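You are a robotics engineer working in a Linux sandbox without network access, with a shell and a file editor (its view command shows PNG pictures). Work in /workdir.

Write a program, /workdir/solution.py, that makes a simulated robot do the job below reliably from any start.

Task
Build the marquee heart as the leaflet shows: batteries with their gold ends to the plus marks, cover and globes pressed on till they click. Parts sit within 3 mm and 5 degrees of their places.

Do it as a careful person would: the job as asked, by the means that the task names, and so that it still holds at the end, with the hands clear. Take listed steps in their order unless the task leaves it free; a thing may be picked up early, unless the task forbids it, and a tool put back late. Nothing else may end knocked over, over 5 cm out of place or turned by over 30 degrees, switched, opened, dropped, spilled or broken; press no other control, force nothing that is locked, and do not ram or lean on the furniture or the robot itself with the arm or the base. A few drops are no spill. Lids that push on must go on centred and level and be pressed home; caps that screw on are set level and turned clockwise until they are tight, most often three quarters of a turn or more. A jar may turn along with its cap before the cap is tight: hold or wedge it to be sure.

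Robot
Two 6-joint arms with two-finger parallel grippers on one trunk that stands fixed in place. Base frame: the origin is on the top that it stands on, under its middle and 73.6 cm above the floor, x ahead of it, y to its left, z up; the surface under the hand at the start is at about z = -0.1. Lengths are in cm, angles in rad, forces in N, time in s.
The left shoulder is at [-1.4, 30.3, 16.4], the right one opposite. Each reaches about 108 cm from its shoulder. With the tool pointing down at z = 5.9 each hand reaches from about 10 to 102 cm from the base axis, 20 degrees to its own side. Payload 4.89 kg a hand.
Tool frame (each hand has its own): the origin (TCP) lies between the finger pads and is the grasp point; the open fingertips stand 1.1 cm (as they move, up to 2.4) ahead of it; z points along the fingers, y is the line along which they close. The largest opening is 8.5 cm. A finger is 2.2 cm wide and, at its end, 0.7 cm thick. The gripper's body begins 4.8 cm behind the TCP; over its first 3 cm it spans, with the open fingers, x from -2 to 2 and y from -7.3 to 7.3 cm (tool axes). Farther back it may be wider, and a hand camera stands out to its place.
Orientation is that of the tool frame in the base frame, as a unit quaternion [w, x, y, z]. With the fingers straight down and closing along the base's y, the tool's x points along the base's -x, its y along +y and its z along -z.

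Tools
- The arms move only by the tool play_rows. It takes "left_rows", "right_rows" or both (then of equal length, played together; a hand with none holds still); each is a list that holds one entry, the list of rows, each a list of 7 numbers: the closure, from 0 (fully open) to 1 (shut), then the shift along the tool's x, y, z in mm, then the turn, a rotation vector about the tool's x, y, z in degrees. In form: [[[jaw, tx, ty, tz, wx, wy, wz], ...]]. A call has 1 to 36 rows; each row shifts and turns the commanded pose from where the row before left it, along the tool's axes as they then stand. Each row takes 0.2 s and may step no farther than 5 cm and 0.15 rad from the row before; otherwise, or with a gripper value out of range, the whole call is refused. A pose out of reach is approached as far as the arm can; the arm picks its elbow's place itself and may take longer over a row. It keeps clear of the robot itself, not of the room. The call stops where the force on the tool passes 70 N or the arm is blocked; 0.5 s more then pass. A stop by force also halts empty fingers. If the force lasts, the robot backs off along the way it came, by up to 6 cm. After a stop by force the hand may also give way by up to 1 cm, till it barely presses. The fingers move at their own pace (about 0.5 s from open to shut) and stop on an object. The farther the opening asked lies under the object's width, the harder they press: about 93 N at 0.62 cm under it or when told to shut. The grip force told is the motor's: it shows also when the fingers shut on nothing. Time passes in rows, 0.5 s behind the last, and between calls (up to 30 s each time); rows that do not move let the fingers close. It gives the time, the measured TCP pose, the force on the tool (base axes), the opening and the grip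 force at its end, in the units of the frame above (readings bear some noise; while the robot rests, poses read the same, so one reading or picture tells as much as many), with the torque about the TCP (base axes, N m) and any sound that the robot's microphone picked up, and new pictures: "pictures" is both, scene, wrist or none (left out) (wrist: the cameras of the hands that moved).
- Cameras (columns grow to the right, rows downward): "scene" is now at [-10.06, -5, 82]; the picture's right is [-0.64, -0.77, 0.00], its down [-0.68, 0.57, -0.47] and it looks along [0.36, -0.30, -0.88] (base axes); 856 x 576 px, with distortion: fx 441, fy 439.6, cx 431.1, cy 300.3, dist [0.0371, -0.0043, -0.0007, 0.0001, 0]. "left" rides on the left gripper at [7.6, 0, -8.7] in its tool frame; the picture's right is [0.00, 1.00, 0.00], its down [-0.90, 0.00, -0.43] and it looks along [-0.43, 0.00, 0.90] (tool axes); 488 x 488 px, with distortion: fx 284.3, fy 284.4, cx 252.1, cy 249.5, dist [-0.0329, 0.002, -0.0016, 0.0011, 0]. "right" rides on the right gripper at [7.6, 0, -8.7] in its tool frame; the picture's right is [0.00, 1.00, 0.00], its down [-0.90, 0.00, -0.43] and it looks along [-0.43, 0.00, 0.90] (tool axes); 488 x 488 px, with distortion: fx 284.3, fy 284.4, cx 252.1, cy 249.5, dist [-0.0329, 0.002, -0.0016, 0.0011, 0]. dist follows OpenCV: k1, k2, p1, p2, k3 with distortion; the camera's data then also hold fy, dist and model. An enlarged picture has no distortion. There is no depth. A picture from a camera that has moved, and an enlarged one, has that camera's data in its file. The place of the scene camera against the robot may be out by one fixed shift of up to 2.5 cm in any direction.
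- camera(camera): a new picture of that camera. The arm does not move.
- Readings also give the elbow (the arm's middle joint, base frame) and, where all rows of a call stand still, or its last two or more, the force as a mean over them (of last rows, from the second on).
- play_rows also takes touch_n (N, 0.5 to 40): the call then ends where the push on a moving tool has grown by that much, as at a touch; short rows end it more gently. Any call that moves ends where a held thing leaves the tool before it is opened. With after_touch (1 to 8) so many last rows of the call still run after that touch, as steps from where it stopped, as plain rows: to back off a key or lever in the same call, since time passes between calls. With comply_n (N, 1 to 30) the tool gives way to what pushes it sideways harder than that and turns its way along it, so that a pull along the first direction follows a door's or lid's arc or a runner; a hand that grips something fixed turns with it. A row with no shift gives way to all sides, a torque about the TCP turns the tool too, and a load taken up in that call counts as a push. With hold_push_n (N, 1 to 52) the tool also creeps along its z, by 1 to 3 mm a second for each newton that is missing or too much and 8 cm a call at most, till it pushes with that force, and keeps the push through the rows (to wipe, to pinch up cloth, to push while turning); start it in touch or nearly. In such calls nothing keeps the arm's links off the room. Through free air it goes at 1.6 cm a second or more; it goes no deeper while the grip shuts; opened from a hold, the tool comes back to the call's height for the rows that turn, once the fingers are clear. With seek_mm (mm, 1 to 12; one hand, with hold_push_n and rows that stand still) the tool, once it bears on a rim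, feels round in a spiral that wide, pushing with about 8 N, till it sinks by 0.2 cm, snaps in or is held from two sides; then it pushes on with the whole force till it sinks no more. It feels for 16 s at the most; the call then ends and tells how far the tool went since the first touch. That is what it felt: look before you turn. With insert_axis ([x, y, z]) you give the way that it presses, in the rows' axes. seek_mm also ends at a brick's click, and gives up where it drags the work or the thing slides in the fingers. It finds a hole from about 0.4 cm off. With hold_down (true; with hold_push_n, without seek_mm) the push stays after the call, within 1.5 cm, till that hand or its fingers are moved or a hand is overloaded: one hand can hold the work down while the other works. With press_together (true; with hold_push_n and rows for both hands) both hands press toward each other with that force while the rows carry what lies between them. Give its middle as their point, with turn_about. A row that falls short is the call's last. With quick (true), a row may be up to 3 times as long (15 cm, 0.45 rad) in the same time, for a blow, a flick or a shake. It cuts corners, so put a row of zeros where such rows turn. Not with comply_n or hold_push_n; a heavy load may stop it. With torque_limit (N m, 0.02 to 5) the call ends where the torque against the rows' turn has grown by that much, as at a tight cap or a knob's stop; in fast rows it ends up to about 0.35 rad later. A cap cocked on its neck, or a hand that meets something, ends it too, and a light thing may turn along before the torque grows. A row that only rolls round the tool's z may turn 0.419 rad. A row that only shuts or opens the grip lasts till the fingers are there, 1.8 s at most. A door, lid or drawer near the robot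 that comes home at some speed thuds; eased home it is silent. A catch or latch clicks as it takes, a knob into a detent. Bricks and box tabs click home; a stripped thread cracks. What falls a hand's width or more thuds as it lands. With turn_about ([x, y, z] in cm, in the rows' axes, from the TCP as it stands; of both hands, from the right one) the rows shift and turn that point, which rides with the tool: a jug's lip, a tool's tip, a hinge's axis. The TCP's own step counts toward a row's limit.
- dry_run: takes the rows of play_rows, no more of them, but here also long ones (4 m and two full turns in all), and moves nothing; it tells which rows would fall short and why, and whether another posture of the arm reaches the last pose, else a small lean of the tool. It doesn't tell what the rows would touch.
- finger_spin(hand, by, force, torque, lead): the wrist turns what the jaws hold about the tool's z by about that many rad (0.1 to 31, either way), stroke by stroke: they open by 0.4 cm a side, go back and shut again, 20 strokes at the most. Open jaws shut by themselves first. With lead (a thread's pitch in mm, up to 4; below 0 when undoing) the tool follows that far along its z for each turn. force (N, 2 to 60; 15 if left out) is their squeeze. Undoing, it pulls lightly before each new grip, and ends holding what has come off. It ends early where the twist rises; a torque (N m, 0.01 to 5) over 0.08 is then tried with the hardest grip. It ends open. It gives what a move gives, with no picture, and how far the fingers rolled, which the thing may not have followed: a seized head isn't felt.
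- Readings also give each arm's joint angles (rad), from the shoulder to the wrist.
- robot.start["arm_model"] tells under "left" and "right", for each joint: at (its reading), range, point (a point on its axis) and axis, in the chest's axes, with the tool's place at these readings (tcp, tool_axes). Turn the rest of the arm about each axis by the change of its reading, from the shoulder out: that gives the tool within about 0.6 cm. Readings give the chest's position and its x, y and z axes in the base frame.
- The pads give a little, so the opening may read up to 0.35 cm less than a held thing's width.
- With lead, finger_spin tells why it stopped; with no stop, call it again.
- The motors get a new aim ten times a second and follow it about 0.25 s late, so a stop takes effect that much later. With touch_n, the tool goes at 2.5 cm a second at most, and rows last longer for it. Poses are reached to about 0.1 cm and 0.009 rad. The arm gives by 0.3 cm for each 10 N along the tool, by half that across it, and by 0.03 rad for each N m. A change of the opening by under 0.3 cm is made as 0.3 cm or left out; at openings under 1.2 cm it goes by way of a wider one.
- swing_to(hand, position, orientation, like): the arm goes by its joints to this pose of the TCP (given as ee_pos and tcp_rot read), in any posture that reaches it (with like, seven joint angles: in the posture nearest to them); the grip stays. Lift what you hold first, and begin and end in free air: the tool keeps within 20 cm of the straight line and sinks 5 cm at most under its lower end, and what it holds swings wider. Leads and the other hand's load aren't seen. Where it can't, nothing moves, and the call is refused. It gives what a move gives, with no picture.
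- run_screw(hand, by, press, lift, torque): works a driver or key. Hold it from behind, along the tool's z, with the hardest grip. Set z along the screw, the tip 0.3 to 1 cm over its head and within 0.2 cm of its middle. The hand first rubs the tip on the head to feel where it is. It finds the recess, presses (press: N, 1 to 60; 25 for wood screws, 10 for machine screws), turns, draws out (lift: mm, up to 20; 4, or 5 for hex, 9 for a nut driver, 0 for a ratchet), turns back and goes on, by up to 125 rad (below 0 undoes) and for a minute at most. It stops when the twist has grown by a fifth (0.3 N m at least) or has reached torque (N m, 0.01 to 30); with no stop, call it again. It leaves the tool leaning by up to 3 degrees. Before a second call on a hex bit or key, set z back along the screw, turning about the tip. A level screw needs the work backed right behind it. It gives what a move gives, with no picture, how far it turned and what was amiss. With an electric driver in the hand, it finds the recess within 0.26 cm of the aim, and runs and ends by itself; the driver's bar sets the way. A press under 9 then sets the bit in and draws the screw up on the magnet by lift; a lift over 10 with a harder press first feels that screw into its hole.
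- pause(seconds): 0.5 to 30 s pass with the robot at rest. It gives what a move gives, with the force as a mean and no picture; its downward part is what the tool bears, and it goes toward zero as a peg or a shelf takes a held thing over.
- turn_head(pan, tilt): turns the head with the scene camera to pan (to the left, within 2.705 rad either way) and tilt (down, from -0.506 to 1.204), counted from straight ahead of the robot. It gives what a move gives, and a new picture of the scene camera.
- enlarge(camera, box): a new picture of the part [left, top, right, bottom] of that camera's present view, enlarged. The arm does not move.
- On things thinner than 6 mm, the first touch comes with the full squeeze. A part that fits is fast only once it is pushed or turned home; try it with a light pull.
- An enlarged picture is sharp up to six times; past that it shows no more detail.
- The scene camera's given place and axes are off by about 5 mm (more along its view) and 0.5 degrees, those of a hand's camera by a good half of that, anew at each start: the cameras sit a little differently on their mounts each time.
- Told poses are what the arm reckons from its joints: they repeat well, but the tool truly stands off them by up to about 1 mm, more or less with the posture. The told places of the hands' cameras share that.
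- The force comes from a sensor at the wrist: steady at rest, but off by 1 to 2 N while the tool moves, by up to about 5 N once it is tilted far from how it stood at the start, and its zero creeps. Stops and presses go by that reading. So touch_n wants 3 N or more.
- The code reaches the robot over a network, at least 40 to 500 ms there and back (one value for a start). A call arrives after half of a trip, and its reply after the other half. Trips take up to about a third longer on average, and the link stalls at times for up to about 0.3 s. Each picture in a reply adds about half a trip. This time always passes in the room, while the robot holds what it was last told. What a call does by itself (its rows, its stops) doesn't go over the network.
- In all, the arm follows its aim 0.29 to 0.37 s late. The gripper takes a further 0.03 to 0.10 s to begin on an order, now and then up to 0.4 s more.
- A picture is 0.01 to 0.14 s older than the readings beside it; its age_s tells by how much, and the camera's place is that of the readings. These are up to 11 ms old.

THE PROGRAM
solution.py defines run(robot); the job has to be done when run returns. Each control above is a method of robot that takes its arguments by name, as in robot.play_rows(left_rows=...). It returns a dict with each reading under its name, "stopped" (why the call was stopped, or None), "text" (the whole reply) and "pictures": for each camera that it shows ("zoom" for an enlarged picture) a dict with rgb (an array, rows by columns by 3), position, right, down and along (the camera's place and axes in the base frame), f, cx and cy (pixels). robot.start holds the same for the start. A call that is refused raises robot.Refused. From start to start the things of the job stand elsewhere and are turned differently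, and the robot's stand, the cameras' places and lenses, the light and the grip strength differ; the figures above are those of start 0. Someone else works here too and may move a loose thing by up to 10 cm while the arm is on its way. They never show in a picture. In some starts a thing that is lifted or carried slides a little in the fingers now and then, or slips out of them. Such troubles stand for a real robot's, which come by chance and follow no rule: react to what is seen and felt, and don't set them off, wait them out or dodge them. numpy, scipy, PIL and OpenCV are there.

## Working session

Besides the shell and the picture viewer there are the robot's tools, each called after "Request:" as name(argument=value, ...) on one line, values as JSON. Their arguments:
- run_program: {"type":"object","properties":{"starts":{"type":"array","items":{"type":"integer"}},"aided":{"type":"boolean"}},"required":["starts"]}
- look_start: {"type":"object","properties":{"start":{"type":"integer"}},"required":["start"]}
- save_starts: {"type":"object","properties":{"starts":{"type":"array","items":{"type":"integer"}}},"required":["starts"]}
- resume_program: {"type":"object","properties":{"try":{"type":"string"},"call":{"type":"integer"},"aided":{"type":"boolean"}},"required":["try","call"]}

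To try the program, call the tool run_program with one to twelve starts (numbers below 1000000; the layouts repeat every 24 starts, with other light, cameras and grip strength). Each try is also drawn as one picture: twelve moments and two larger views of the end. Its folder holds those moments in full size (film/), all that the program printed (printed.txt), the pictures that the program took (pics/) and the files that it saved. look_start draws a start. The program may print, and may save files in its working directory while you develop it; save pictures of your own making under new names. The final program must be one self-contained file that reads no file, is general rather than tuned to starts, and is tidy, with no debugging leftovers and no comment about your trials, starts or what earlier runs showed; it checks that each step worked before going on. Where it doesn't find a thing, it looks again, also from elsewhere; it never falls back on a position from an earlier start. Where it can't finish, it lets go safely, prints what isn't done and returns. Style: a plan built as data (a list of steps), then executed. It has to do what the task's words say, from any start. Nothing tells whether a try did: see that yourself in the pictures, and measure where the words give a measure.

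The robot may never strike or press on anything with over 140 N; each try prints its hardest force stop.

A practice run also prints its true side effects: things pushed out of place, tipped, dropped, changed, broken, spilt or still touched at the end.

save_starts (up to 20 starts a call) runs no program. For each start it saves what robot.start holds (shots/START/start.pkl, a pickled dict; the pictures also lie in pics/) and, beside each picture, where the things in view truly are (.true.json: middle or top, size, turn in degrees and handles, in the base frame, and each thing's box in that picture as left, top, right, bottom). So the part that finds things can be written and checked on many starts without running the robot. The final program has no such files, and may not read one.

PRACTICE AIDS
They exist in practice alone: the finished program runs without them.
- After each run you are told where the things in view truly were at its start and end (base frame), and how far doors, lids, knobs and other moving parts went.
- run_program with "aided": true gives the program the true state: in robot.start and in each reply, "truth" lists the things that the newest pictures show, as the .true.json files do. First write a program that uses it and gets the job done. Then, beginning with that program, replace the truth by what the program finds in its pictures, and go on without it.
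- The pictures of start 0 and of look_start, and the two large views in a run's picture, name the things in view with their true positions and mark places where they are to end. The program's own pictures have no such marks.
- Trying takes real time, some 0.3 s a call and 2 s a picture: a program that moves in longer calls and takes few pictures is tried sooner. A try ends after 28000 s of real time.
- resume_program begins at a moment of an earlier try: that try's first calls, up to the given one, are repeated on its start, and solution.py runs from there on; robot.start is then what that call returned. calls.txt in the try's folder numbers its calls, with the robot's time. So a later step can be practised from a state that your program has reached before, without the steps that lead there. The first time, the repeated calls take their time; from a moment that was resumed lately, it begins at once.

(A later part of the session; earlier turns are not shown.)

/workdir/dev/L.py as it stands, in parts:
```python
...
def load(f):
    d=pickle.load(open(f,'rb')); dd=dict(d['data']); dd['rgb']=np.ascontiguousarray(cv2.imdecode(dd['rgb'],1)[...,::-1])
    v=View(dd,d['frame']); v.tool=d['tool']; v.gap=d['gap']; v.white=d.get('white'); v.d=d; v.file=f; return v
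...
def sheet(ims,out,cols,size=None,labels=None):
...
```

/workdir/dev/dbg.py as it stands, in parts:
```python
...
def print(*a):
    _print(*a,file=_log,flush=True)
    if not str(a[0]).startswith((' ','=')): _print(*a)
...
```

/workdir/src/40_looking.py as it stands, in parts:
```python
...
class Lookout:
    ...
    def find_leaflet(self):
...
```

```bash
cd /workdir; cat src/50_building.py src/60_plan.py
```

```text
# ---------------------------------------------------------------- handling parts

HOVER = 4.5
ATTEMPTS = 12
HELD_PUSH, FULL_PUSH = 22.0, 52.0
FEELING_ROUND = ((0, 0), (0.12, 0), (-0.12, 0), (0, 0.12), (0, -0.12), (0.25, 0), (-0.25, 0),
                 (0.15, 0.15), (-0.15, -0.15), (0.15, -0.15), (-0.15, 0.15))


@dataclass
class Grip:
    tool: np.ndarray
    width: float
    opening: float
    cost: float
    weighed: bool = False


def all_grips(part):
    """Every way to grip a part, whatever stands round it."""
    kind = part.kind
    for pinch in kind.pinches(part.frame):
        axes = np.c_[np.cross(pinch.across, pinch.approach), pinch.across, pinch.approach]
        for lean in {pinch.lean, 1.12 * pinch.lean, *(DEG * np.array([-35, -18, 0, 18, 35, 45]))}:
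            offset = 0.47 * np.clip(lean / (40 * DEG), -1, 1)
            depth = (kind.grip_depth - (PAD_HALF_WIDTH - abs(offset)) * abs(np.sin(lean))) / np.cos(lean)
            for rise, play in product((0, 0.3), (0.6, 0.25)):
                tool = pinned(axes @ turn(lean * EY), (-offset, 0, fingertip(pinch.width) - depth),
                              pinch.middle + rise * kind.grip_depth * EZ)
                yield Grip(tool, pinch.width, min(pinch.width + 2 * play, FULL_GAP),
                           pinch.cost + abs(lean - pinch.lean) + 3 * rise + 0.3 * (0.6 - play))


class Builder(Lookout):
    """Carries out the steps of the plan."""

    def __init__(self, robot):
        super().__init__(robot)
        self.held = None

    # ---- choosing

    def seatings(self, step, held, width):
        """The tool poses that put a part, held so, in the seat of a step; the roomiest come first."""
        hand, obstacles, options = self.hand, self.bench.obstacles(self.hand), []
        for seat in step.kind.seatings(self.bench.kit @ step.seat, held):
            tool = seat @ inverse(held)
            if between(tool[:3, 2], -EZ) < 50 * DEG:
                around, under, arm = hand.clearance(tool, obstacles, width + 0.2)
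                if min(around, under) > 0 and arm > 0.5:
                    way = np.abs(hand.linkage.joints(tool) - hand.q).max()
                    options.append((0.08 * way - min(around, 1.2) - 0.1 * min(arm, 6), tool))
        return [tool for _, tool in sorted(options, key=lambda option: option[0])]

    def grips(self, part, step):
        """The grips that there is room for, the best first."""
        bench, hand = self.bench, self.hand
        fast, clutter = np.vstack([bench.furniture(), bench.other(hand).outline()]), bench.clutter(but=part)
        waiting = list(all_grips(part))
        while waiting:
            grip = waiting.pop(int(np.argmin([grip.cost for grip in waiting])))
            if grip.weighed:
                yield grip
                continue
            around, under, arm = np.min([hand.clearance(grip.tool, fast, gap) for gap in (grip.width, grip.opening)], 0)
            crowd = gripper_gap(grip.tool, grip.opening, clutter)
            if min(around, under) > 0.04 and arm > 0 and crowd > -0.5:
                seats = self.seatings(step, inverse(grip.tool) @ part.frame, grip.width)
                grip.cost += 2.5 * max(0.4 - crowd, 0) + max(0.3 - around, 0) + (0 if seats else 1)
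                grip.weighed = True
                waiting.append(grip)

    # ---- picking up

    def approach(self, part, step):
        """Brings the open fingers over the part. Returns the grip."""
        hand = self.hand
        for grip in islice(self.grips(part, step), 12):
            over = shifted(grip.tool, HOVER * EZ)
            path = hand.route(over)
            if path is not None and hand.allowed([*path, grip.tool]):
                hand.opening = grip.opening
                hand.travel(over, path)
                return grip
        raise OutOfReach(f'the {hand.name} hand has no room to grip the {part.kind.name}')

    def pick(self, part, step):
        hand, kind = self.hand, part.kind
        grip = self.approach(part, step)
        view = hand.picture(part.position, kind.span)
        frame, share = refit_part(kind, [view], part.frame)
        shift = frame[:3, 3] - part.position
        if share < 0.4 or length(shift) > 0.4:
            raise Setback(f'the {kind.name} is no longer where it was measured')
        tool = shifted(grip.tool, shift * (1, 1, 0))
        hand.slide(shifted(tool, 3 * EZ))
        if hand.slide(tool, touch_n=7) and hand.aim[2, 3] > tool[2, 3] + 0.25:
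            raise Setback(f'the fingers met something beside the {kind.name}')
        hand.jaws(0)
        if not 0.5 * grip.width < hand.gap < grip.width + 0.5:
            raise Setback(f'the fingers did not close on the {kind.name}')
        self.bench.loose.remove(part)
        self.hold(Part(kind, inverse(hand.aim) @ frame, measured=True))
        hand.slide(shifted(hand.aim, HOVER * EZ), step=1.5)
        self.check_grip()

    def hold(self, part):
        """Notes what the fingers hold; its frame is in the tool's axes."""
        self.held, self.hand.load = part, part.body if part else NO_BALLS

    def check_grip(self):
        """Measures how the held part sits between the fingers."""
        hand, kind = self.hand, self.held.kind
        view = hand.picture(apply(hand.aim, self.held.position), kind.span)
        expected = view.tool @ self.held.frame
        frame, share = refit_part(kind, [view], expected)
        if share < 0.5:
            frame, share = fit_part(kind, [view], [frame, *kind.guesses([view], expected)])
        if share < 0.35:
            raise Setback(f'the {kind.name} does not sit well in the fingers')
        self.hold(Part(kind, inverse(view.tool) @ frame, measured=True))

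    # ---- putting down

    def release(self, play):
        """Opens the fingers by a little and lifts them clear."""
        hand = self.hand
        hand.jaws(hand.gap + play)
        self.hold(None)
        hand.slide(shifted(hand.aim, 6 * EZ), step=1.5)
        hand.jaws(FULL_GAP)

    def rests(self):
        """Tool poses that lay the held part on a free spot of the board, those first that suit a new grip."""
        bench, hand, kind = self.bench, self.hand, self.held.kind
        obstacles = bench.obstacles(hand)
        spots = apply(bench.kit, grid(np.arange(-12, 9, 4), np.arange(-37, 38, 3), [0]))
        spots = [spot for spot in spots if length(spot - bench.kit[:3, 3]) > 14
                 and all(part.kind is not FACE or length(spot - part.position) > 16 for part in bench.loose)]
        spots.sort(key=lambda spot: 0.2 * max(abs(length((spot - hand.linkage.shoulder)[:2]) - 48) - 8, 0)
                   + 0.02 * length(spot - hand.aim[:3, 3]) - min(ball_gap(balls(spot, 0), obstacles), kind.span / 2 + 2))
        lean = min(np.arange(-38, 53, 2) * DEG,
                   key=lambda lean: kind.unrest(attitude(0, lean) @ self.held.frame[:3, :3]) + 0.05 * abs(lean))
        others = []
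        for spot, yaw in product(spots[:10], sorted(np.arange(-6, 6) * 30 * DEG, key=abs)):
            rotation = attitude(heading(spot - hand.linkage.shoulder) + yaw, lean)
            frame = pose(spot, rotation @ self.held.frame[:3, :3])
            frame = shifted(frame, (spot[2] - apply(frame, kind.foot)[:, 2].min()) * EZ)
            tool = frame @ inverse(self.held.frame)
            around, under, arm = hand.clearance(tool, obstacles, hand.gap + 1)
            if around > 0.5 and under > -0.2 and arm > 1:
                again = min(all_grips(Part(kind, frame)), key=lambda grip: grip.cost)
                around, _, arm = hand.clearance(again.tool, obstacles, again.opening)
                if around > 0.5 and arm > 2:
                    yield tool
                else:
                    others.append(tool)
        yield from others

    def set_down(self):
        """Lays the held part on the board."""
        hand = self.hand
        if not hand.travel_to_any((shifted(tool, 3.5 * EZ) for tool in self.rests()), 0.5):
            raise Setback(f'there is no free spot for the {self.held.kind.name}')
        hand.slide(shifted(hand.aim, -2 * EZ), touch_n=6)
        hand.slide(shifted(hand.aim, -1.8 * EZ), step=0.15, touch_n=4)
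        self.bench.loose.append(Part(self.held.kind, hand.aim @ self.held.frame))
        self.release(1.0)

    # ---- fitting

    def carry(self, step):
        """Brings the held part over its seat. Returns the tool pose that seats it, or None if this grip can't."""
        hand, kind = self.hand, step.kind
        options = self.seatings(step, self.held.frame, hand.gap + 0.2)
        if not hand.travel_to_any((shifted(tool, kind.entry * EZ) for tool in options), 0.0):
            return None
        self.check_grip()
        options = [seat @ inverse(self.held.frame) for seat in kind.seatings(self.bench.kit @ step.seat, self.held.frame)]
        tool = min(options, key=lambda tool: length(turn_vector(tool[:3, :3].T @ hand.aim[:3, :3])))
        hand.slide(shifted(tool, kind.entry * EZ))
        return tool

    def press(self, home, rest_force, limit, clicks=None):
        """Pushes down, ever harder, till the count of clicks passes this one or the tool bears firmly at home."""
        hand = self.hand
        for _ in range(16):
            push = hand.read('force')[2] - rest_force
            clicked = clicks is None or hand.clicks > clicks
            if push > limit or (clicked and push > 7 and hand.measured()[2, 3] < home + 0.15):
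                break
            if hand.measured()[2, 3] < home - 0.4:
                break
            hand.slide(shifted(hand.aim, -0.22 * EZ))
        hand.slide(shifted(hand.aim, max(hand.measured()[2, 3] - hand.aim[2, 3] - 0.03, 0) * EZ))

    def insert(self, step, tool):
        """Lowers the held part into its seat; where it lands on an edge, tries again a little aside."""
        hand, kind, clicks = self.hand, step.kind, self.hand.clicks
        rest_force = hand.read('force')[2]
        across = unit(tool[:3, 1] * (1, 1, 0))
        for ahead, aside in FEELING_ROUND:
            target = shifted(tool, ahead * np.cross(across, EZ) + aside * across)
            hand.slide(shifted(target, (hand.aim[2, 3] - tool[2, 3]) * EZ))
            touched = hand.slide(shifted(target, -0.6 * EZ), step=0.2, touch_n=6)
            if not touched and hand.clicks == clicks:
                raise Setback(f'the {kind.name} met nothing at its seat')
            if hand.clicks > clicks or hand.aim[2, 3] < tool[2, 3] + kind.caught:
                self.press(tool[2, 3], rest_force, HELD_PUSH, clicks if kind.clicks else None)
                return
            hand.slide(shifted(hand.aim, 0.6 * EZ))
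        raise Setback(f'the {kind.name} does not go into its seat')

    def press_home(self, step, frame):
        """Presses on a part that lies in its seat, with the tips of the shut fingers."""
        hand, seat = self.hand, self.bench.kit @ step.seat
        top = step.kind.foot[:, 2].max() + fingertip(0)
        hand.jaws(0)
        over = [pose(frame[:3, 3] + (top + 1.5) * EZ, attitude(heading(seat[:3, 0]) + k * np.pi / 2)) for k in range(4)]
        if hand.travel_to_any(sorted(over, key=lambda tool: between(tool[:3, 0], hand.aim[:3, 0])), 0.3):
            rest_force, clicks = hand.read('force')[2], hand.clicks
            hand.slide(shifted(hand.aim, -2.5 * EZ), step=0.2, touch_n=6)
            self.press(seat[2, 3] + top, rest_force, FULL_PUSH, clicks if step.kind.clicks else None)
            hand.slide(shifted(hand.aim, 6 * EZ))
        hand.jaws(FULL_GAP)

    def sits(self, step, frame):
        seat = self.bench.kit @ step.seat
        return (frame is not None and length(frame[:3, 3] - seat[:3, 3]) < 0.22
                and step.kind.skew(frame, seat) < 4 * DEG)

    def secure(self, step, clicks):
        """Checks that the part has clicked into its seat, and presses it home if it has not."""
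        bench, kind = self.bench, step.kind
        for presses_left in (2, 1, 0):
            frame = self.inspect(step)
            if self.sits(step, frame) and (self.hand.clicks > clicks or not kind.clicks):
                bench.fitted.append(Part(kind, bench.kit @ step.seat, measured=True))
                return
            seat = bench.kit @ step.seat
            if frame is None or not presses_left or length((frame - seat)[:2, 3]) > 0.4:
                break
            self.press_home(step, frame)
        bench.loose.append(Part(kind, seat if frame is None else frame, doubt=-1))
        raise Setback(f'the {kind.name} has not taken its seat')

    # ---- the steps

    def hand_for(self, part):
        def cost(hand):
            reach = max(length((place - hand.linkage.shoulder)[:2]) for place in (part.position, self.bench.kit[:3, 3]))
            return max(reach - 74, 0) / 6 + self.bench.failures(part).count(hand) + 1.2 * (hand is not self.hand)

        return min(self.bench.hands, key=cost)

    def attempt(self, step):
        """Fetches a part for the step and fits it. Returns False if it had to be laid down for a better grip."""
        part = self.find(step.kind)
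        try:
            self.take_over(self.hand_for(part))
            self.study(part)
            self.pick(part, step)
        except Setback:
            self.bench.mishaps.append((self.hand, part.kind, part.position))
            raise
        tool, clicks = self.carry(step), self.hand.clicks
        if tool is None:
            self.set_down()
            return False
        self.insert(step, tool)
        self.release(0.5)
        self.secure(step, clicks)
        return True

    def free_hand(self):
        """After a setback: lays down what is still held, and leaves the hand open and clear."""
        hand = self.hand
        for _ in range(3):
            try:
                hand.jaws(hand.opening)
                if self.held and hand.gap > 0.6:
                    hand.rise(self.bench.kit[2, 3] + 11)
                    self.set_down()
                elif self.held:
                    below = at_height([hand.aim[:3, 3]], self.bench.floor(hand.aim[:3, 3])[0] + 1)[0]
                    self.bench.loose.append(Part(self.held.kind, pose(below), doubt=-1))
                    self.hold(None)
                elif hand.opening == 0:
                    hand.jaws(hand.gap + 0.6)
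                hand.rise(self.bench.kit[2, 3] + 11)
                hand.jaws(FULL_GAP)
                return
            except Setback as trouble:
                print(f'while freeing the hand: {trouble}')

    def do(self, step):
        """Carries out one step. Returns whether it is done."""
        for _ in range(ATTEMPTS):
            try:
                if self.attempt(step):
                    return True
            except Setback as trouble:
                print(f'{step.name}: {trouble}')
                self.free_hand()
        return False

    def prepare(self):
        for hand in self.bench.hands:
            hand.rise(38)
        self.bench.kit = self.find_shell()
        self.find_leaflet()
        self.park(self.bench.other(self.hand), self.bench.kit[1, 3])
        self.calibrate()
        self.survey(SURVEY)
# ---------------------------------------------------------------- the plan

@dataclass(eq=False)
class Step:
    """One part to fit, and its seat in the kit's frame."""
    name: str
    kind: Kind
    seat: np.ndarray


def make_plan():
    """The leaflet's steps, in its order."""
    gold_to_plus = turn(-np.pi / 2 * EZ)
    plan = [Step(f'battery {n}', BATTERY, pose((x, 0.05, BATTERY_AXIS), gold_to_plus)) for n, x in enumerate(SLOTS, 1)]
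    plan += [Step('the cover', COVER, pose(COVER_TOP * EZ)), Step('the face', FACE, pose(FACE_TOP * EZ))]
    for kind, posts in ((WHITE_GLOBE, WHITE_POSTS), (YELLOW_GLOBE, YELLOW_POSTS)):
        plan += [Step(f'{kind.name} {n}', kind, pose((x, y, GLOBE_MIDDLE))) for n, (x, y) in enumerate(posts, 1)]
    return plan


def run(robot):
    builder = Builder(robot)
    builder.prepare()
    for step in make_plan():
        if not builder.do(step):
            print('not done', step.name)
            return
```

```bash
cd /workdir; cat dev/dbg.py dev/mk.sh dev/ed.py dev/sm.py dev/sf.py
```

```text
# ---- development hooks
import pickle as _pk, time as _time, sys as _sys
class _Spy:
    def __init__(s,robot):
        s._r=robot; s.start=robot.start; s.Refused=robot.Refused; s.n=0; s.last=robot.start; s.clock=0
    def __getattr__(s,name):
        f=getattr(s._r,name)
        def g(**k):
            s.n+=1; r=f(**k); s.last=r; s.clock=r.get('clock',s.clock)
            odd=[l[:230] for l in r['text'].split('\n') if not l.startswith(('left_','right_','chest','head','clock','taken','stops so far')) and 'joints allow' not in l and 'times; it has' not in l and 'as much as was asked' not in l and 'every row' not in l]
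            if odd: print(f'   [call {s.n} {name}]',odd[:3])
            return r
        return g
G={}
_pic=Hand.picture
def _picture(self,target,span=np.inf):
    v=_pic(self,target,span)
    r=self.robot.last; d=dict(list(r['pictures'].values())[0]); d['rgb']=cv2.imencode('.jpg',np.ascontiguousarray(d['rgb'][...,::-1]),[cv2.IMWRITE_JPEG_QUALITY,95,cv2.IMWRITE_JPEG_SAMPLING_FACTOR,cv2.IMWRITE_JPEG_SAMPLING_FACTOR_444])[1]
    tag=_sys._getframe(1).f_code.co_name.strip('<>_')
    v.id=self.robot.n; G['bench']=self.bench
    _pk.dump(dict(data=d,frame=v.frame,tool=v.tool,gap=v.gap,white=v.white,hand=self.name,target=target,truth=r.get('truth'),kit=self.bench.kit,leaflet=self.bench.leaflet,fitted=[(p.kind.name,p.frame) for p in self.bench.fitted]),open(f'v{self.robot.n:04d}_{tag}.pkl','wb'))
    return v
Hand.picture=_picture
np.set_printoptions(precision=2,suppress=True,linewidth=170)
def _logfit(kind,views,g,f,s,who,guesses):
    kit=G['bench'].kit; ref=views[0].tool if 'grip' in who else kit; ax=0 if kind is BATTERY else 2
    ang=between(f[:3,ax],g[:3,ax]) if kind not in(COVER,FACE) else kind.skew(f,g)
    print(f'  {views[0].id} {who} {kind.name} {s:.2f} at',apply(inverse(ref),f[:3,3]),'moved',(f[:3,3]-g[:3,3])@ref[:3,:3],f'{ang/DEG:.1f}deg tilt {between(f[:3,ax],EZ)/DEG:.0f}')
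    _pk.dump(dict(kind=kind.name,ids=[v.id for v in views],guesses=guesses,frame=f,share=s),open(f'f{views[0].id:04d}_{who}.pkl','wb'))
_fp,_rp=fit_part,refit_part
def fit_part(kind,views,guesses):
    f,s=_fp(kind,views,guesses); _logfit(kind,views,guesses[0],f,s,_sys._getframe(1).f_code.co_name,guesses); return f,s
def refit_part(kind,views,g,*a):
    f,s=_rp(kind,views,g,*a); _logfit(kind,views,g,f,s,_sys._getframe(1).f_code.co_name,[g]); return f,s
_fo=fit_outline
def fit_outline(views,outline,frame,*a,**k):
    f,s=_fo(views,outline,frame,*a,**k); who=_sys._getframe(1).f_code.co_name
    if getattr(outline,'__name__','')=='shell_outline' and (who=='calibrate' or s<.75 or length(f[:3,3]-frame[:3,3])>.04): print(f'  {views[0].id} {who} shell {s:.2f}',f[:3,3],'moved',f[:3,3]-frame[:3,3],turn_vector(frame[:3,:3].T@f[:3,:3])/DEG)
    return f,s
def _wrap(cls,name,before=None,after=None):
    f=getattr(cls,name)
    def g(self,*a,**k):
        if before: before(self,*a,**k)
        r=f(self,*a,**k)
        if after: after(self,r,*a,**k)
        return r
    setattr(cls,name,g)
def _att(t): return f'yaw {wrap(heading(t[:3,1])-np.pi/2)/DEG:.0f} lean {np.arcsin(t[2,0])/DEG:.0f} roll {np.arcsin(t[2,1])/DEG:.0f}'
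_wrap(Builder,'do',lambda s,st:print(f'== {st.name} call {s.robot.n} t {s.robot.clock:.0f} cpu {_time.process_time():.0f}'))
_wrap(Builder,'approach',None,lambda s,g,*a:print(f'  {s.robot.n} grip {s.hand.name} {_att(g.tool)} w {g.width:.2f} open {g.opening:.2f} cost {g.cost:.2f}'))
_wrap(Builder,'set_down',lambda s,*a:print(f'  {s.robot.n} SET DOWN'))
_wrap(Lookout,'survey',None,lambda s,r,*a:print(f'  {s.robot.n} survey',' '.join(f'{p.kind.name[0]}{apply(inverse(s.bench.kit),p.position)[:2].round().astype(int).tolist()}'+('?' if p.doubt>.5 else '') for p in s.bench.loose),'leaflet',apply(inverse(s.bench.kit),s.bench.leaflet[:3,3])))
_wrap(Builder,'insert',lambda s,st,t:(G.update(seat=t),print(f'  {s.robot.n} insert {_att(t)} gap {s.hand.gap}')))
_wrap(Builder,'press',lambda s,home,f0,*a:G.update(home=home,f0=f0,trace=[f'{s.hand.aim[2,3]-home:.2f}']),lambda s,r,*a:print('    press',' '.join(G.pop('trace'))))
_wrap(Builder,'press_home',lambda s,*a:print(f'  {s.robot.n} PRESS HOME'))
def _slid(h,r,*a,**k):
    if 'trace' in G: G['trace'].append(f"{h.measured()[2,3]-G['home']:.2f}/{h.read('force')[2]-G['f0']:.0f}N")
    elif _sys._getframe(2).f_code.co_name=='insert' and k.get('touch_n'): print('    touch',r,h.aim[:3,3]-G['seat'][:3,3])
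_wrap(Hand,'slide',None,_slid)
_log=open('log.txt','w'); _print=print
def print(*a):
    _print(*a,file=_log,flush=True)
    if not str(a[0]).startswith((' ','=')): _print(*a)
_run=run
def run(robot):
    robot=_Spy(robot)
    try: _run(robot)
    finally: print(f'END calls {robot.n} t {robot.clock:.0f} cpu {_time.process_time():.0f}')
#!/bin/sh
cd /workdir
python3 - "$@" <<'P'
import glob,sys
s='\n\n\n'.join(open(f).read().strip('\n') for f in sorted(glob.glob('src/*.py')))+'\n'
for a in sys.argv[1:]: s+=open(f'dev/{a}.py').read()
compile(s,'solution.py','exec'); open('solution.py','w').write(s)
P
import glob
def sub(old,new,count=1):
    hits=[p for p in sorted(glob.glob('/workdir/src/*.py')) if old in open(p).read()]
    assert len(hits)==1,(len(hits),old[:80])
    s=open(hits[0]).read(); assert count!=1 or s.count(old)==1,('many',old[:80])
    open(hits[0],'w').write(s.replace(old,new))
def cut(start,end,new):
    hits=[p for p in sorted(glob.glob('/workdir/src/*.py')) if start in open(p).read()]
    assert len(hits)==1,(len(hits),start)
    s=open(hits[0]).read(); assert s.count(start)==1,start; i=s.index(start); j=s.index(end,i+len(start)) if end else len(s)
    open(hits[0],'w').write(s[:i]+new+s[j:])
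# summary of logs: sm.py 013 [verbose]
import sys,glob,re,numpy as np
for d in sorted(glob.glob('runs/'+sys.argv[1].replace('_','_start')+('*' if '_' not in sys.argv[1] else '')),key=lambda d:int(d.split('start')[1])):
    out=[];step='';n=0;sd=0;ph=[];snaps=0;F=0;worst=0;end='NO END'
    for l in open(d+'/log.txt'):
        l=l.rstrip()
        if l.startswith('=='): w=l.split(' call')[0].split(); step=''.join(x[0] for x in w[1:] if x!='the'); continue
        m=re.match(r'\s+(\d+) (\w+) ([a-z ]+) ([\d.]+) at \[(.*)\] moved \[(.*)\] ([\d.]+)deg',l)
        if m:
            mv=np.linalg.norm(np.array(m[6].split(),float)); sh=float(m[4]); a=float(m[7]); who=m[2]
            if who=='inspect': worst=max(worst,mv)
            if sh<.55 or (who in('check_grip','pick') and (mv>.15 or a>(12 if 'globe' in m[3] else 2))) or (who=='inspect' and mv>.13): out.append(f'{step}:{who[:7]}#{m[1]}({sh:.2f},{mv:.2f},{a:.0f}d)')
        elif ' insert ' in l: n=0; ins=l.split()[0]
        elif l.startswith('    touch'):
            n+=1
            if n==2: out.append('')
            if n>=2: out[-1]=f'{step}:touch*{n}#{ins}'
        elif 'SET DOWN' in l: sd+=1
        elif 'PRESS HOME' in l: ph.append(step)
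        elif l.startswith('    press'): F=max([F]+[int(x) for x in re.findall(r'/(\d+)N',l)])
        elif l.endswith("['heard: snap']"): snaps+=1
        elif l.startswith('END'): end=l[4:]
        elif '[call' in l: out.append(f'\n     {step}:'+l.strip()[:170]) if 'dry_run' not in l else (out.append('dry') if out[-1:]!=['dry'] else 0)
        elif ' shell ' in l and l.startswith(' '):
            if float(l.split()[3])<.65: out.append(f'{step}:shell#{l.split()[0]}({l.split()[3]})')
        elif not l.startswith(' '): out.append('\n     !'+l[:150])
    print(d.split('start')[1],f'(L{int(d.split("start")[1])%24})',end,f'last {step} snaps {snaps} setdown {sd} home {",".join(ph)} F {F} worst {worst:.2f} |',' '.join(out)[:int(sys.argv[2]) if len(sys.argv)>2 else 900])
# show fits: sf.py run size cols id id ...   (id: a fit or a view)
from L import *
d=sys.argv[1] if '/' in sys.argv[1] else glob.glob('runs/'+sys.argv[1].replace('_','_start'))[0]
K={k.name:k for k in KINDS}; ims=[];lab=[]
for i in sys.argv[4:]:
    fs=glob.glob(f'{d}/f{int(i):04d}*.pkl')
    if not fs: v=load(glob.glob(f'{d}/v{int(i):04d}*')[0]); ims.append(v.rgb); lab.append(v.file.split('/')[-1][1:-4]); continue
    F=pickle.load(open(fs[0],'rb'))
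    for j in F['ids']:
        v=load(glob.glob(f'{d}/v{j:04d}*')[0]); im=v.rgb.copy(); f=F['frame']
        for p in v.project(apply(f,middles(K[F['kind']].outline(apply(inverse(f),v.eye))))): cv2.circle(im,tuple(int(x*16) for x in p),24,(255,0,255),-1,cv2.LINE_AA,4)
        ims.append(im); lab.append(v.file.split('/')[-1][1:-4]+f" {F['share']:.2f}")
sheet(ims,'a',int(sys.argv[3]),int(sys.argv[2]),lab)
```

```bash
cd /workdir; ls runs | tail -20; ls runs/013_start0 | head -20; python3 dev/sm.py 013 2000; ls pics | head -50; cat dev/L.py; nproc; df -h . | tail -1
```

```text
007_start0
007_start18
008_start18
009_start0
009_start1
009_start10
009_start13
009_start16
009_start18
009_start2
009_start3
009_start4
009_start5
009_start7
009_start8
010_start0
011_start0
012_start0
013_start0
013_start3
calls.txt
f0035_study.pkl
f0040_pick.pkl
f0045_check_grip.pkl
f0048_check_grip.pkl
f0061_inspect.pkl
f0070_study.pkl
f0075_pick.pkl
f0080_check_grip.pkl
f0083_check_grip.pkl
f0097_inspect.pkl
f0114_inspect.pkl
f0123_study.pkl
f0128_pick.pkl
f0133_check_grip.pkl
f0136_check_grip.pkl
f0149_inspect.pkl
f0171_inspect.pkl
f0178_study.pkl
f0183_pick.pkl
0 (L0) calls 638 t 944 cpu 53 last yg5 snaps 13 setdown 4 home b2,c F 54 worst 0.19 | c:inspect#149(0.94,0.19,1d) c:inspect#171(0.93,0.13,1d) yg2:check_g#439(0.96,0.19,36d) dry yg2:touch*2#466 yg3:touch*2#500 yg5:touch*5#611
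3 (L3) calls 836 t 1050 cpu 60 last yg5 snaps 13 setdown 7 home b2,wg1,wg2,wg4,wg5,yg1 F 43 worst 0.38 | b2:inspect#94(0.54,0.38,0d) c:check_g#131(0.90,0.28,7d) c:touch*11#132 
     !the cover: the cover does not go into its seat c:inspect#203(0.85,0.16,1d) f:check_g#235(0.72,0.05,4d) wg1:inspect#300(0.96,0.17,1d) wg2:inspect#357(0.99,0.14,0d) wg4:touch*3#449 yg1:inspect#595(0.99,0.18,0d) yg2:touch*3#635 yg4:check_g#737(0.89,0.23,9d)
a.png
b.png
m0.png
m1.png
import glob,pickle,sys,os
_src=''.join(open(f).read() for f in sorted(glob.glob('/workdir/src/*.py')))
exec(compile(_src,'sol','exec'))
np.set_printoptions(precision=2,suppress=True,linewidth=190)
def load(f):
    d=pickle.load(open(f,'rb')); dd=dict(d['data']); dd['rgb']=np.ascontiguousarray(cv2.imdecode(dd['rgb'],1)[...,::-1])
    v=View(dd,d['frame']); v.tool=d['tool']; v.gap=d['gap']; v.white=d.get('white'); v.d=d; v.file=f; return v
def startview(s,c):
    p=pickle.load(open(f'/workdir/shots/{s}/start.pkl','rb'))['pictures'][c]; return View(p,camera_pose(p))
def sheet(ims,out,cols,size=None,labels=None):
    ims=[np.ascontiguousarray(i if i.ndim==3 else np.dstack([i]*3)) for i in ims]
    if size: ims=[cv2.resize(i,(size,int(size*i.shape[0]/i.shape[1])),interpolation=cv2.INTER_AREA) for i in ims]
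    h=max(i.shape[0] for i in ims);w=max(i.shape[1] for i in ims)
    W=np.zeros((h*((len(ims)+cols-1)//cols),w*cols,3),np.uint8)
    for k,i in enumerate(ims):
        i=i.copy()
        if labels: cv2.putText(i,str(labels[k]),(2,11),0,.38,(255,255,0),1)
        W[k//cols*h:k//cols*h+i.shape[0],k%cols*w:k%cols*w+i.shape[1]]=i
    cv2.imwrite('/workdir/pics/'+out+'.png',W[...,::-1])
def calrun(d):
    kit,c=pickle.load(open('/workdir/dev/cal.pkl','rb'))[d]; kit=shifted(kit,-.1*EZ)
    def ld(pat):
        o=[load(f) for f in sorted(glob.glob(d+'/*'+pat+'.pkl'))]
        for v in o: v.frame=v.frame@c
        return o
    return kit,ld
RUNS=sorted(glob.glob('runs/009*'))
2
/dev/vda        252G  2.1G   80G   3% /
```

```bash
cd /workdir; ls runs/013_start0 | grep -v '^[vf]0'; ls runs/013_start0/ | grep -i leaf; cat > dev/t.py <<'E'
from L import *
v=load(glob.glob('runs/013_start0/v*find_leaflet.pkl')[0]); w=load(glob.glob('runs/013_start3/v*find_leaflet.pkl')[0])
print(v.rgb.shape)
sheet([v.rgb,w.rgb],'a',2,700)
E
python3 dev/t.py; sed -n 1,140p runs/013_start3/log.txt | cut -c1-190
```

```text
calls.txt
film
film.png
log.txt
pics
printed.txt
solution.py
v0007_find_leaflet.pkl
(488, 488, 3)
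  10 calibrate shell 1.00 [35.05  9.71  0.05] moved [0.15 0.24 0.28] [-0.15  0.04 -0.34]
  29 survey f[2, 36] b[12, -18] w[-3, -16] y[1, -17] y[6, -16] w[12, -32] w[-3, -22] w[-2, -34] w[7, -27] y[-1, -39] y[3, -37] y[6, -43] c[-19, -26] b[-13, -38] leaflet [23.6   0.01 12.28]
== battery 1 call 29 t 48 cpu 8
  32 study battery 0.84 at [ 12.18 -18.21   0.67] moved [ 0.02 -0.26 -0.03] 1.2deg tilt 90
  36 grip right yaw 91 lean -0 roll 0 w 1.43 open 2.63 cost 0.00
  37 pick battery 0.79 at [ 12.17 -18.22   0.66] moved [-0.01 -0.01 -0.  ] 0.0deg tilt 90
  42 check_grip battery 0.93 at [-0.   -0.01  1.95] moved [-0.   -0.01 -0.  ] 0.1deg tilt 90
  44 check_grip battery 0.79 at [ 0.   -0.01  1.95] moved [ 0.01 -0.    0.  ] 0.0deg tilt 90
  45 insert yaw -89 lean 0 roll 0 gap 1.44
    touch True [0.  0.  0.6]
   [call 53 play_rows] ['heard: snap']
    press 0.60 0.59/5N 0.58/10N 0.46/11N 0.46/17N 0.42/21N 0.03/18N 0.03/1N
  59 inspect battery 0.65 at [-1.13  0.03  1.47] moved [ 0.02 -0.02 -0.  ] 0.1deg tilt 90
== battery 2 call 63 t 92 cpu 9
  67 study battery 0.83 at [-12.3  -37.73   0.77] moved [ 0.09 -0.03 -0.01] 1.5deg tilt 89
  72 grip right yaw -141 lean -19 roll 0 w 1.43 open 2.63 cost 0.31
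  73 pick battery 0.88 at [-12.29 -37.75   0.76] moved [ 0.01 -0.02 -0.01] 0.3deg tilt 89
  78 check_grip battery 1.00 at [ 0.28 -0.    2.26] moved [ 0.07 -0.    0.05] 1.1deg tilt 90
  80 check_grip battery 0.90 at [ 0.29 -0.01  2.27] moved [ 0.01 -0.01  0.  ] 0.2deg tilt 90
  81 insert yaw -89 lean -19 roll 0 gap 1.44
    touch True [0.  0.  0.6]
    press 0.60 0.61/6N 0.59/11N 0.46/13N 0.46/18N 0.45/23N 0.46/1N
  95 follow_shell shell 0.84 [35.04  9.68  0.05] moved [-0.03 -0.03 -0.  ] [-0.   -0.   -0.01]
  94 inspect battery 0.54 at [1.16 0.07 1.85] moved [0.01 0.02 0.38] 0.4deg tilt 90
  98 PRESS HOME
   [call 107 play_rows] ['heard: snap']
    press 0.47 0.46/5N 0.45/10N 0.44/15N 0.38/19N 0.37/24N -0.05/18N -0.03/2N
  112 inspect battery 0.58 at [1.16 0.05 1.46] moved [ 0.01 -0.   -0.01] 0.1deg tilt 90
== the cover call 116 t 152 cpu 11
  119 study cover 0.99 at [-18.94 -25.55   0.62] moved [0.12 0.07 0.5 ] 9.1deg tilt 9
  123 grip right yaw 36 lean 10 roll -5 w 6.50 open 7.70 cost 0.31
  124 pick cover 0.77 at [-18.91 -25.56   0.63] moved [ 0.04 -0.01  0.01] 0.2deg tilt 9
  129 check_grip cover 0.88 at [-0.08 -0.01  1.37] moved [ 0.01 -0.01  0.  ] 0.3deg tilt 9
  131 check_grip cover 0.90 at [ 0.01 -0.01  1.1 ] moved [ 0.09 -0.01 -0.27] 6.7deg tilt 7
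  132 insert yaw 1 lean 24 roll -0 gap 6.51
    touch True [0.   0.   0.74]
    touch True [0.12 0.   0.82]
    touch True [-0.12 -0.    1.32]
    touch True [-0.    0.12  1.3 ]
    touch True [ 0.   -0.12  1.33]
    touch True [0.25 0.   0.76]
    touch True [-0.25 -0.    1.3 ]
    touch True [0.15 0.15 0.8 ]
    touch True [-0.15 -0.15  1.3 ]
    touch True [ 0.15 -0.15  1.26]
    touch True [-0.15  0.15  1.27]
the cover: the cover does not go into its seat
  167 SET DOWN
  179 study cover 0.94 at [-11.99 -10.11   0.95] moved [ 0.02 -0.   -0.05] 2.1deg tilt 0
  183 grip right yaw 68 lean 0 roll -0 w 6.50 open 7.70 cost 0.00
  184 pick cover 1.00 at [-12.01 -10.12   0.94] moved [-0.03 -0.01 -0.01] 0.2deg tilt 0
  189 check_grip cover 0.98 at [ 0.07 -0.01  1.13] moved [ 0.07 -0.01  0.03] 0.3deg tilt 0
  191 check_grip cover 0.98 at [ 0.08 -0.01  1.13] moved [ 0.01 -0.   -0.  ] 0.1deg tilt 1
  192 insert yaw 1 lean 0 roll -0 gap 6.51
    touch True [0.   0.   0.28]
   [call 197 play_rows] ['heard: snap']
    press 0.28 0.26/5N 0.25/9N 0.14/13N 0.15/2N
  204 follow_shell shell 0.87 [35.06  9.76  0.05] moved [ 0.03  0.08 -0.  ] [ 0.   -0.01  0.12]
  203 inspect cover 0.85 at [0.02 0.01 2.66] moved [0.02 0.01 0.16] 0.9deg tilt 1
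== the face call 207 t 260 cpu 14
  211 calibrate shell 1.00 [35.11  9.79  0.13] moved [0.05 0.02 0.08] [0.03 0.08 0.18]
  223 study face 0.98 at [ 2.52 36.04  0.68] moved [-0.01 -0.17 -0.28] 5.0deg tilt 5
  227 grip left yaw 112 lean 4 roll 2 w 3.00 open 4.20 cost 0.11
  228 pick face 0.96 at [ 2.47 36.06  0.67] moved [-0.06  0.02 -0.  ] 0.1deg tilt 5
  233 check_grip face 0.88 at [0.01 0.01 2.61] moved [ 0.01  0.01 -0.02] 0.3deg tilt 5
  235 check_grip face 0.72 at [ 0.02 -0.01  2.57] moved [ 0.01 -0.02 -0.04] 4.1deg tilt 3
  236 insert yaw 33 lean -4 roll -0 gap 3.0
    touch True [ 0.  0. -0.]
    press -0.00 -0.00/6N -0.00/14N -0.00/0N
  246 inspect face 0.77 at [0.04 0.04 3.86] moved [ 0.04  0.04 -0.01] 0.1deg tilt 0
== white globe 1 call 251 t 332 cpu 17
  254 study white globe 0.99 at [ -2.97 -15.5    1.01] moved [-0. -0.  0.] 7.5deg tilt 90
  258 grip left yaw 80 lean 35 roll 0 w 2.10 open 3.30 cost 2.00
  259 pick white globe 1.00 at [ -3.02 -15.5    1.02] moved [-0.05 -0.    0.  ] 1.0deg tilt 89
  264 check_grip white globe 1.00 at [-0.38  0.02  1.85] moved [0.03 0.02 0.02] 1.1deg tilt 88
  264 SET DOWN
  273 study white globe 1.00 at [-12.    -9.99   1.01] moved [-0.  0. -0.] 7.4deg tilt 90
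  279 grip left yaw -68 lean 50 roll 0 w 2.10 open 3.30 cost 0.70
  280 pick white globe 1.00 at [-11.99 -10.     1.01] moved [ 0.01 -0.01 -0.  ] 0.2deg tilt 90
  285 check_grip white globe 1.00 at [-0.48  0.02  1.82] moved [-0.01  0.02 -0.01] 0.5deg tilt 91
  287 check_grip white globe 0.93 at [-0.49  0.03  1.82] moved [-0.01  0.01 -0.  ] 0.8deg tilt 1
  288 insert yaw -130 lean -40 roll -0 gap 2.04
    touch True [0.   0.   0.29]
    press 0.29 0.12/2N 0.10/9N 0.09/16N 0.08/23N 0.11/3N
  301 follow_shell shell 0.98 [35.04  9.76  0.13] moved [-0.06 -0.04  0.  ] [ 0.    0.   -0.15]
  300 inspect white globe 0.96 at [-3.94 -4.    5.6 ] moved [0.03 0.01 0.17] 0.6deg tilt 1
  305 PRESS HOME
   [call 316 play_rows] ['heard: snap']
    press 0.03 0.03/5N 0.01/11N 0.01/17N -0.00/21N -0.02/26N -0.04/34N -0.09/36N -0.13/43N -0.05/4N
  322 follow_shell shell 0.99 [35.1   9.77  0.13] moved [ 0.06  0.01 -0.  ] [-0.  -0.   0.1]
  321 inspect white globe 0.99 at [-3.95 -4.03  5.42] moved [ 0.02 -0.02 -0.01] 0.6deg tilt 0
== white globe 2 call 325 t 423 cpu 22
  329 study white globe 0.76 at [ -2.99 -22.09   1.03] moved [-0.02  0.02  0.02] 7.3deg tilt 90
  335 grip left yaw -51 lean 50 roll 0 w 2.10 open 3.30 cost 0.70
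  336 pick white globe 1.00 at [ -2.97 -22.1    1.03] moved [ 0.03 -0.01 -0.01] 0.1deg tilt 90
  341 check_grip white globe 0.97 at [-0.48  0.02  1.83] moved [0.   0.02 0.  ] 0.4deg tilt 90
  343 check_grip white globe 0.97 at [-0.48  0.04  1.83] moved [-0.    0.01 -0.  ] 0.2deg tilt 1
  344 insert yaw 119 lean -40 roll -0 gap 2.04
    touch True [0.   0.   0.14]
    press 0.14 0.13/7N 0.11/14N 0.09/20N 0.09/26N 0.13/4N
  357 inspect white globe 0.99 at [-3.95  4.03  5.57] moved [0.02 0.02 0.14] 0.4deg tilt 0
  362 PRESS HOME
   [call 370 play_rows] ['heard: snap']
    press 0.05 0.04/5N 0.02/11N 0.02/16N -0.01/21N -0.11/25N -0.07/3N
  375 inspect white globe 0.94 at [-3.98  4.04  5.44] moved [-0.01  0.03  0.01] 0.9deg tilt 1
== white globe 3 call 379 t 481 cpu 25
  382 study white globe 0.92 at [  7.29 -26.84   0.92] moved [ 0. -0.  0.] 21.5deg tilt 96
  388 grip left yaw -66 lean 45 roll 0 w 2.10 open 3.30 cost 1.89
  389 pick white globe 0.97 at [  7.31 -26.86   0.92] moved [ 0.02 -0.02 -0.  ] 2.2deg tilt 94
  394 check_grip white globe 1.00 at [-0.5   0.02  1.81] moved [-0.03  0.02 -0.02] 2.0deg tilt 92
  394 SET DOWN
  403 study white globe 1.00 at [-12.03 -10.03   1.02] moved [-0.  0.  0.] 7.8deg tilt 90
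  408 grip left yaw -68 lean 50 roll 0 w 2.10 open 3.30 cost 0.70
  409 pick white globe 1.00 at [-12.02 -10.05   1.02] moved [ 0.01 -0.02 -0.01] 0.3deg tilt 90
  414 check_grip white globe 1.00 at [-0.49  0.02  1.81] moved [-0.02  0.02 -0.01] 0.6deg tilt 91
  416 check_grip white globe 0.96 at [-0.5   0.03  1.81] moved [-0.01  0.01 -0.  ] 1.0deg tilt 1
  417 insert yaw -5 lean -40 roll 0 gap 2.04
    touch True [0.   0.   0.11]
   [call 423 play_rows] ['heard: snap']
    press 0.11 0.11/5N 0.09/10N 0.08/15N -0.01/19N 0.01/0N
  430 follow_shell shell 0.99 [35.15  9.76  0.13] moved [ 0.02 -0.03 -0.  ] [-0.   -0.   -0.03]
  429 inspect white globe 0.99 at [4.85 0.02 5.4 ] moved [ 0.    0.02 -0.03] 0.4deg tilt 1
== white globe 4 call 433 t 547 cpu 31
  436 study white globe 0.92 at [ 11.61 -31.53   1.  ] moved [-0.   -0.01 -0.  ] 14.1deg tilt 90
  440 grip left yaw 94 lean 50 roll 0 w 2.10 open 3.30 cost 0.70
  441 pick white globe 1.00 at [ 11.59 -31.52   0.99] moved [-0.02  0.01 -0.  ] 0.1deg tilt 90
  446 check_grip white globe 1.00 at [-0.47  0.02  1.82] moved [-0.    0.02 -0.  ] 0.7deg tilt 90
  448 check_grip white globe 1.00 at [-0.48  0.03  1.81] moved [-0.01  0.01 -0.  ] 0.6deg tilt 1
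  449 insert yaw -77 lean -40 roll -1 gap 2.04
    touch True [0.   0.   0.62]
    touch True [ 0.03 -0.12  0.75]
    touch True [-0.03  0.12  0.1 ]
    press 0.10 0.09/6N 0.08/11N 0.07/16N 0.06/21N 0.04/27N 0.11/4N
  468 inspect white globe 0.94 at [ 5.18 -9.34  5.54] moved [-0.01  0.01  0.11] 0.4deg tilt 1
  472 PRESS HOME
   [call 481 play_rows] ['heard: snap']
    press 0.04 0.02/5N 0.01/10N 0.00/14N -0.01/19N -0.03/24N -0.11/28N -0.08/1N
  486 inspect white globe 0.99 at [ 5.2  -9.36  5.42] moved [ 0.01 -0.01 -0.01] 0.5deg tilt 0
== white globe 5 call 490 t 615 cpu 33
  493 study white globe 0.95 at [ -1.54 -34.41   1.08] moved [ 0.01 -0.    0.02] 37.0deg tilt 93
```

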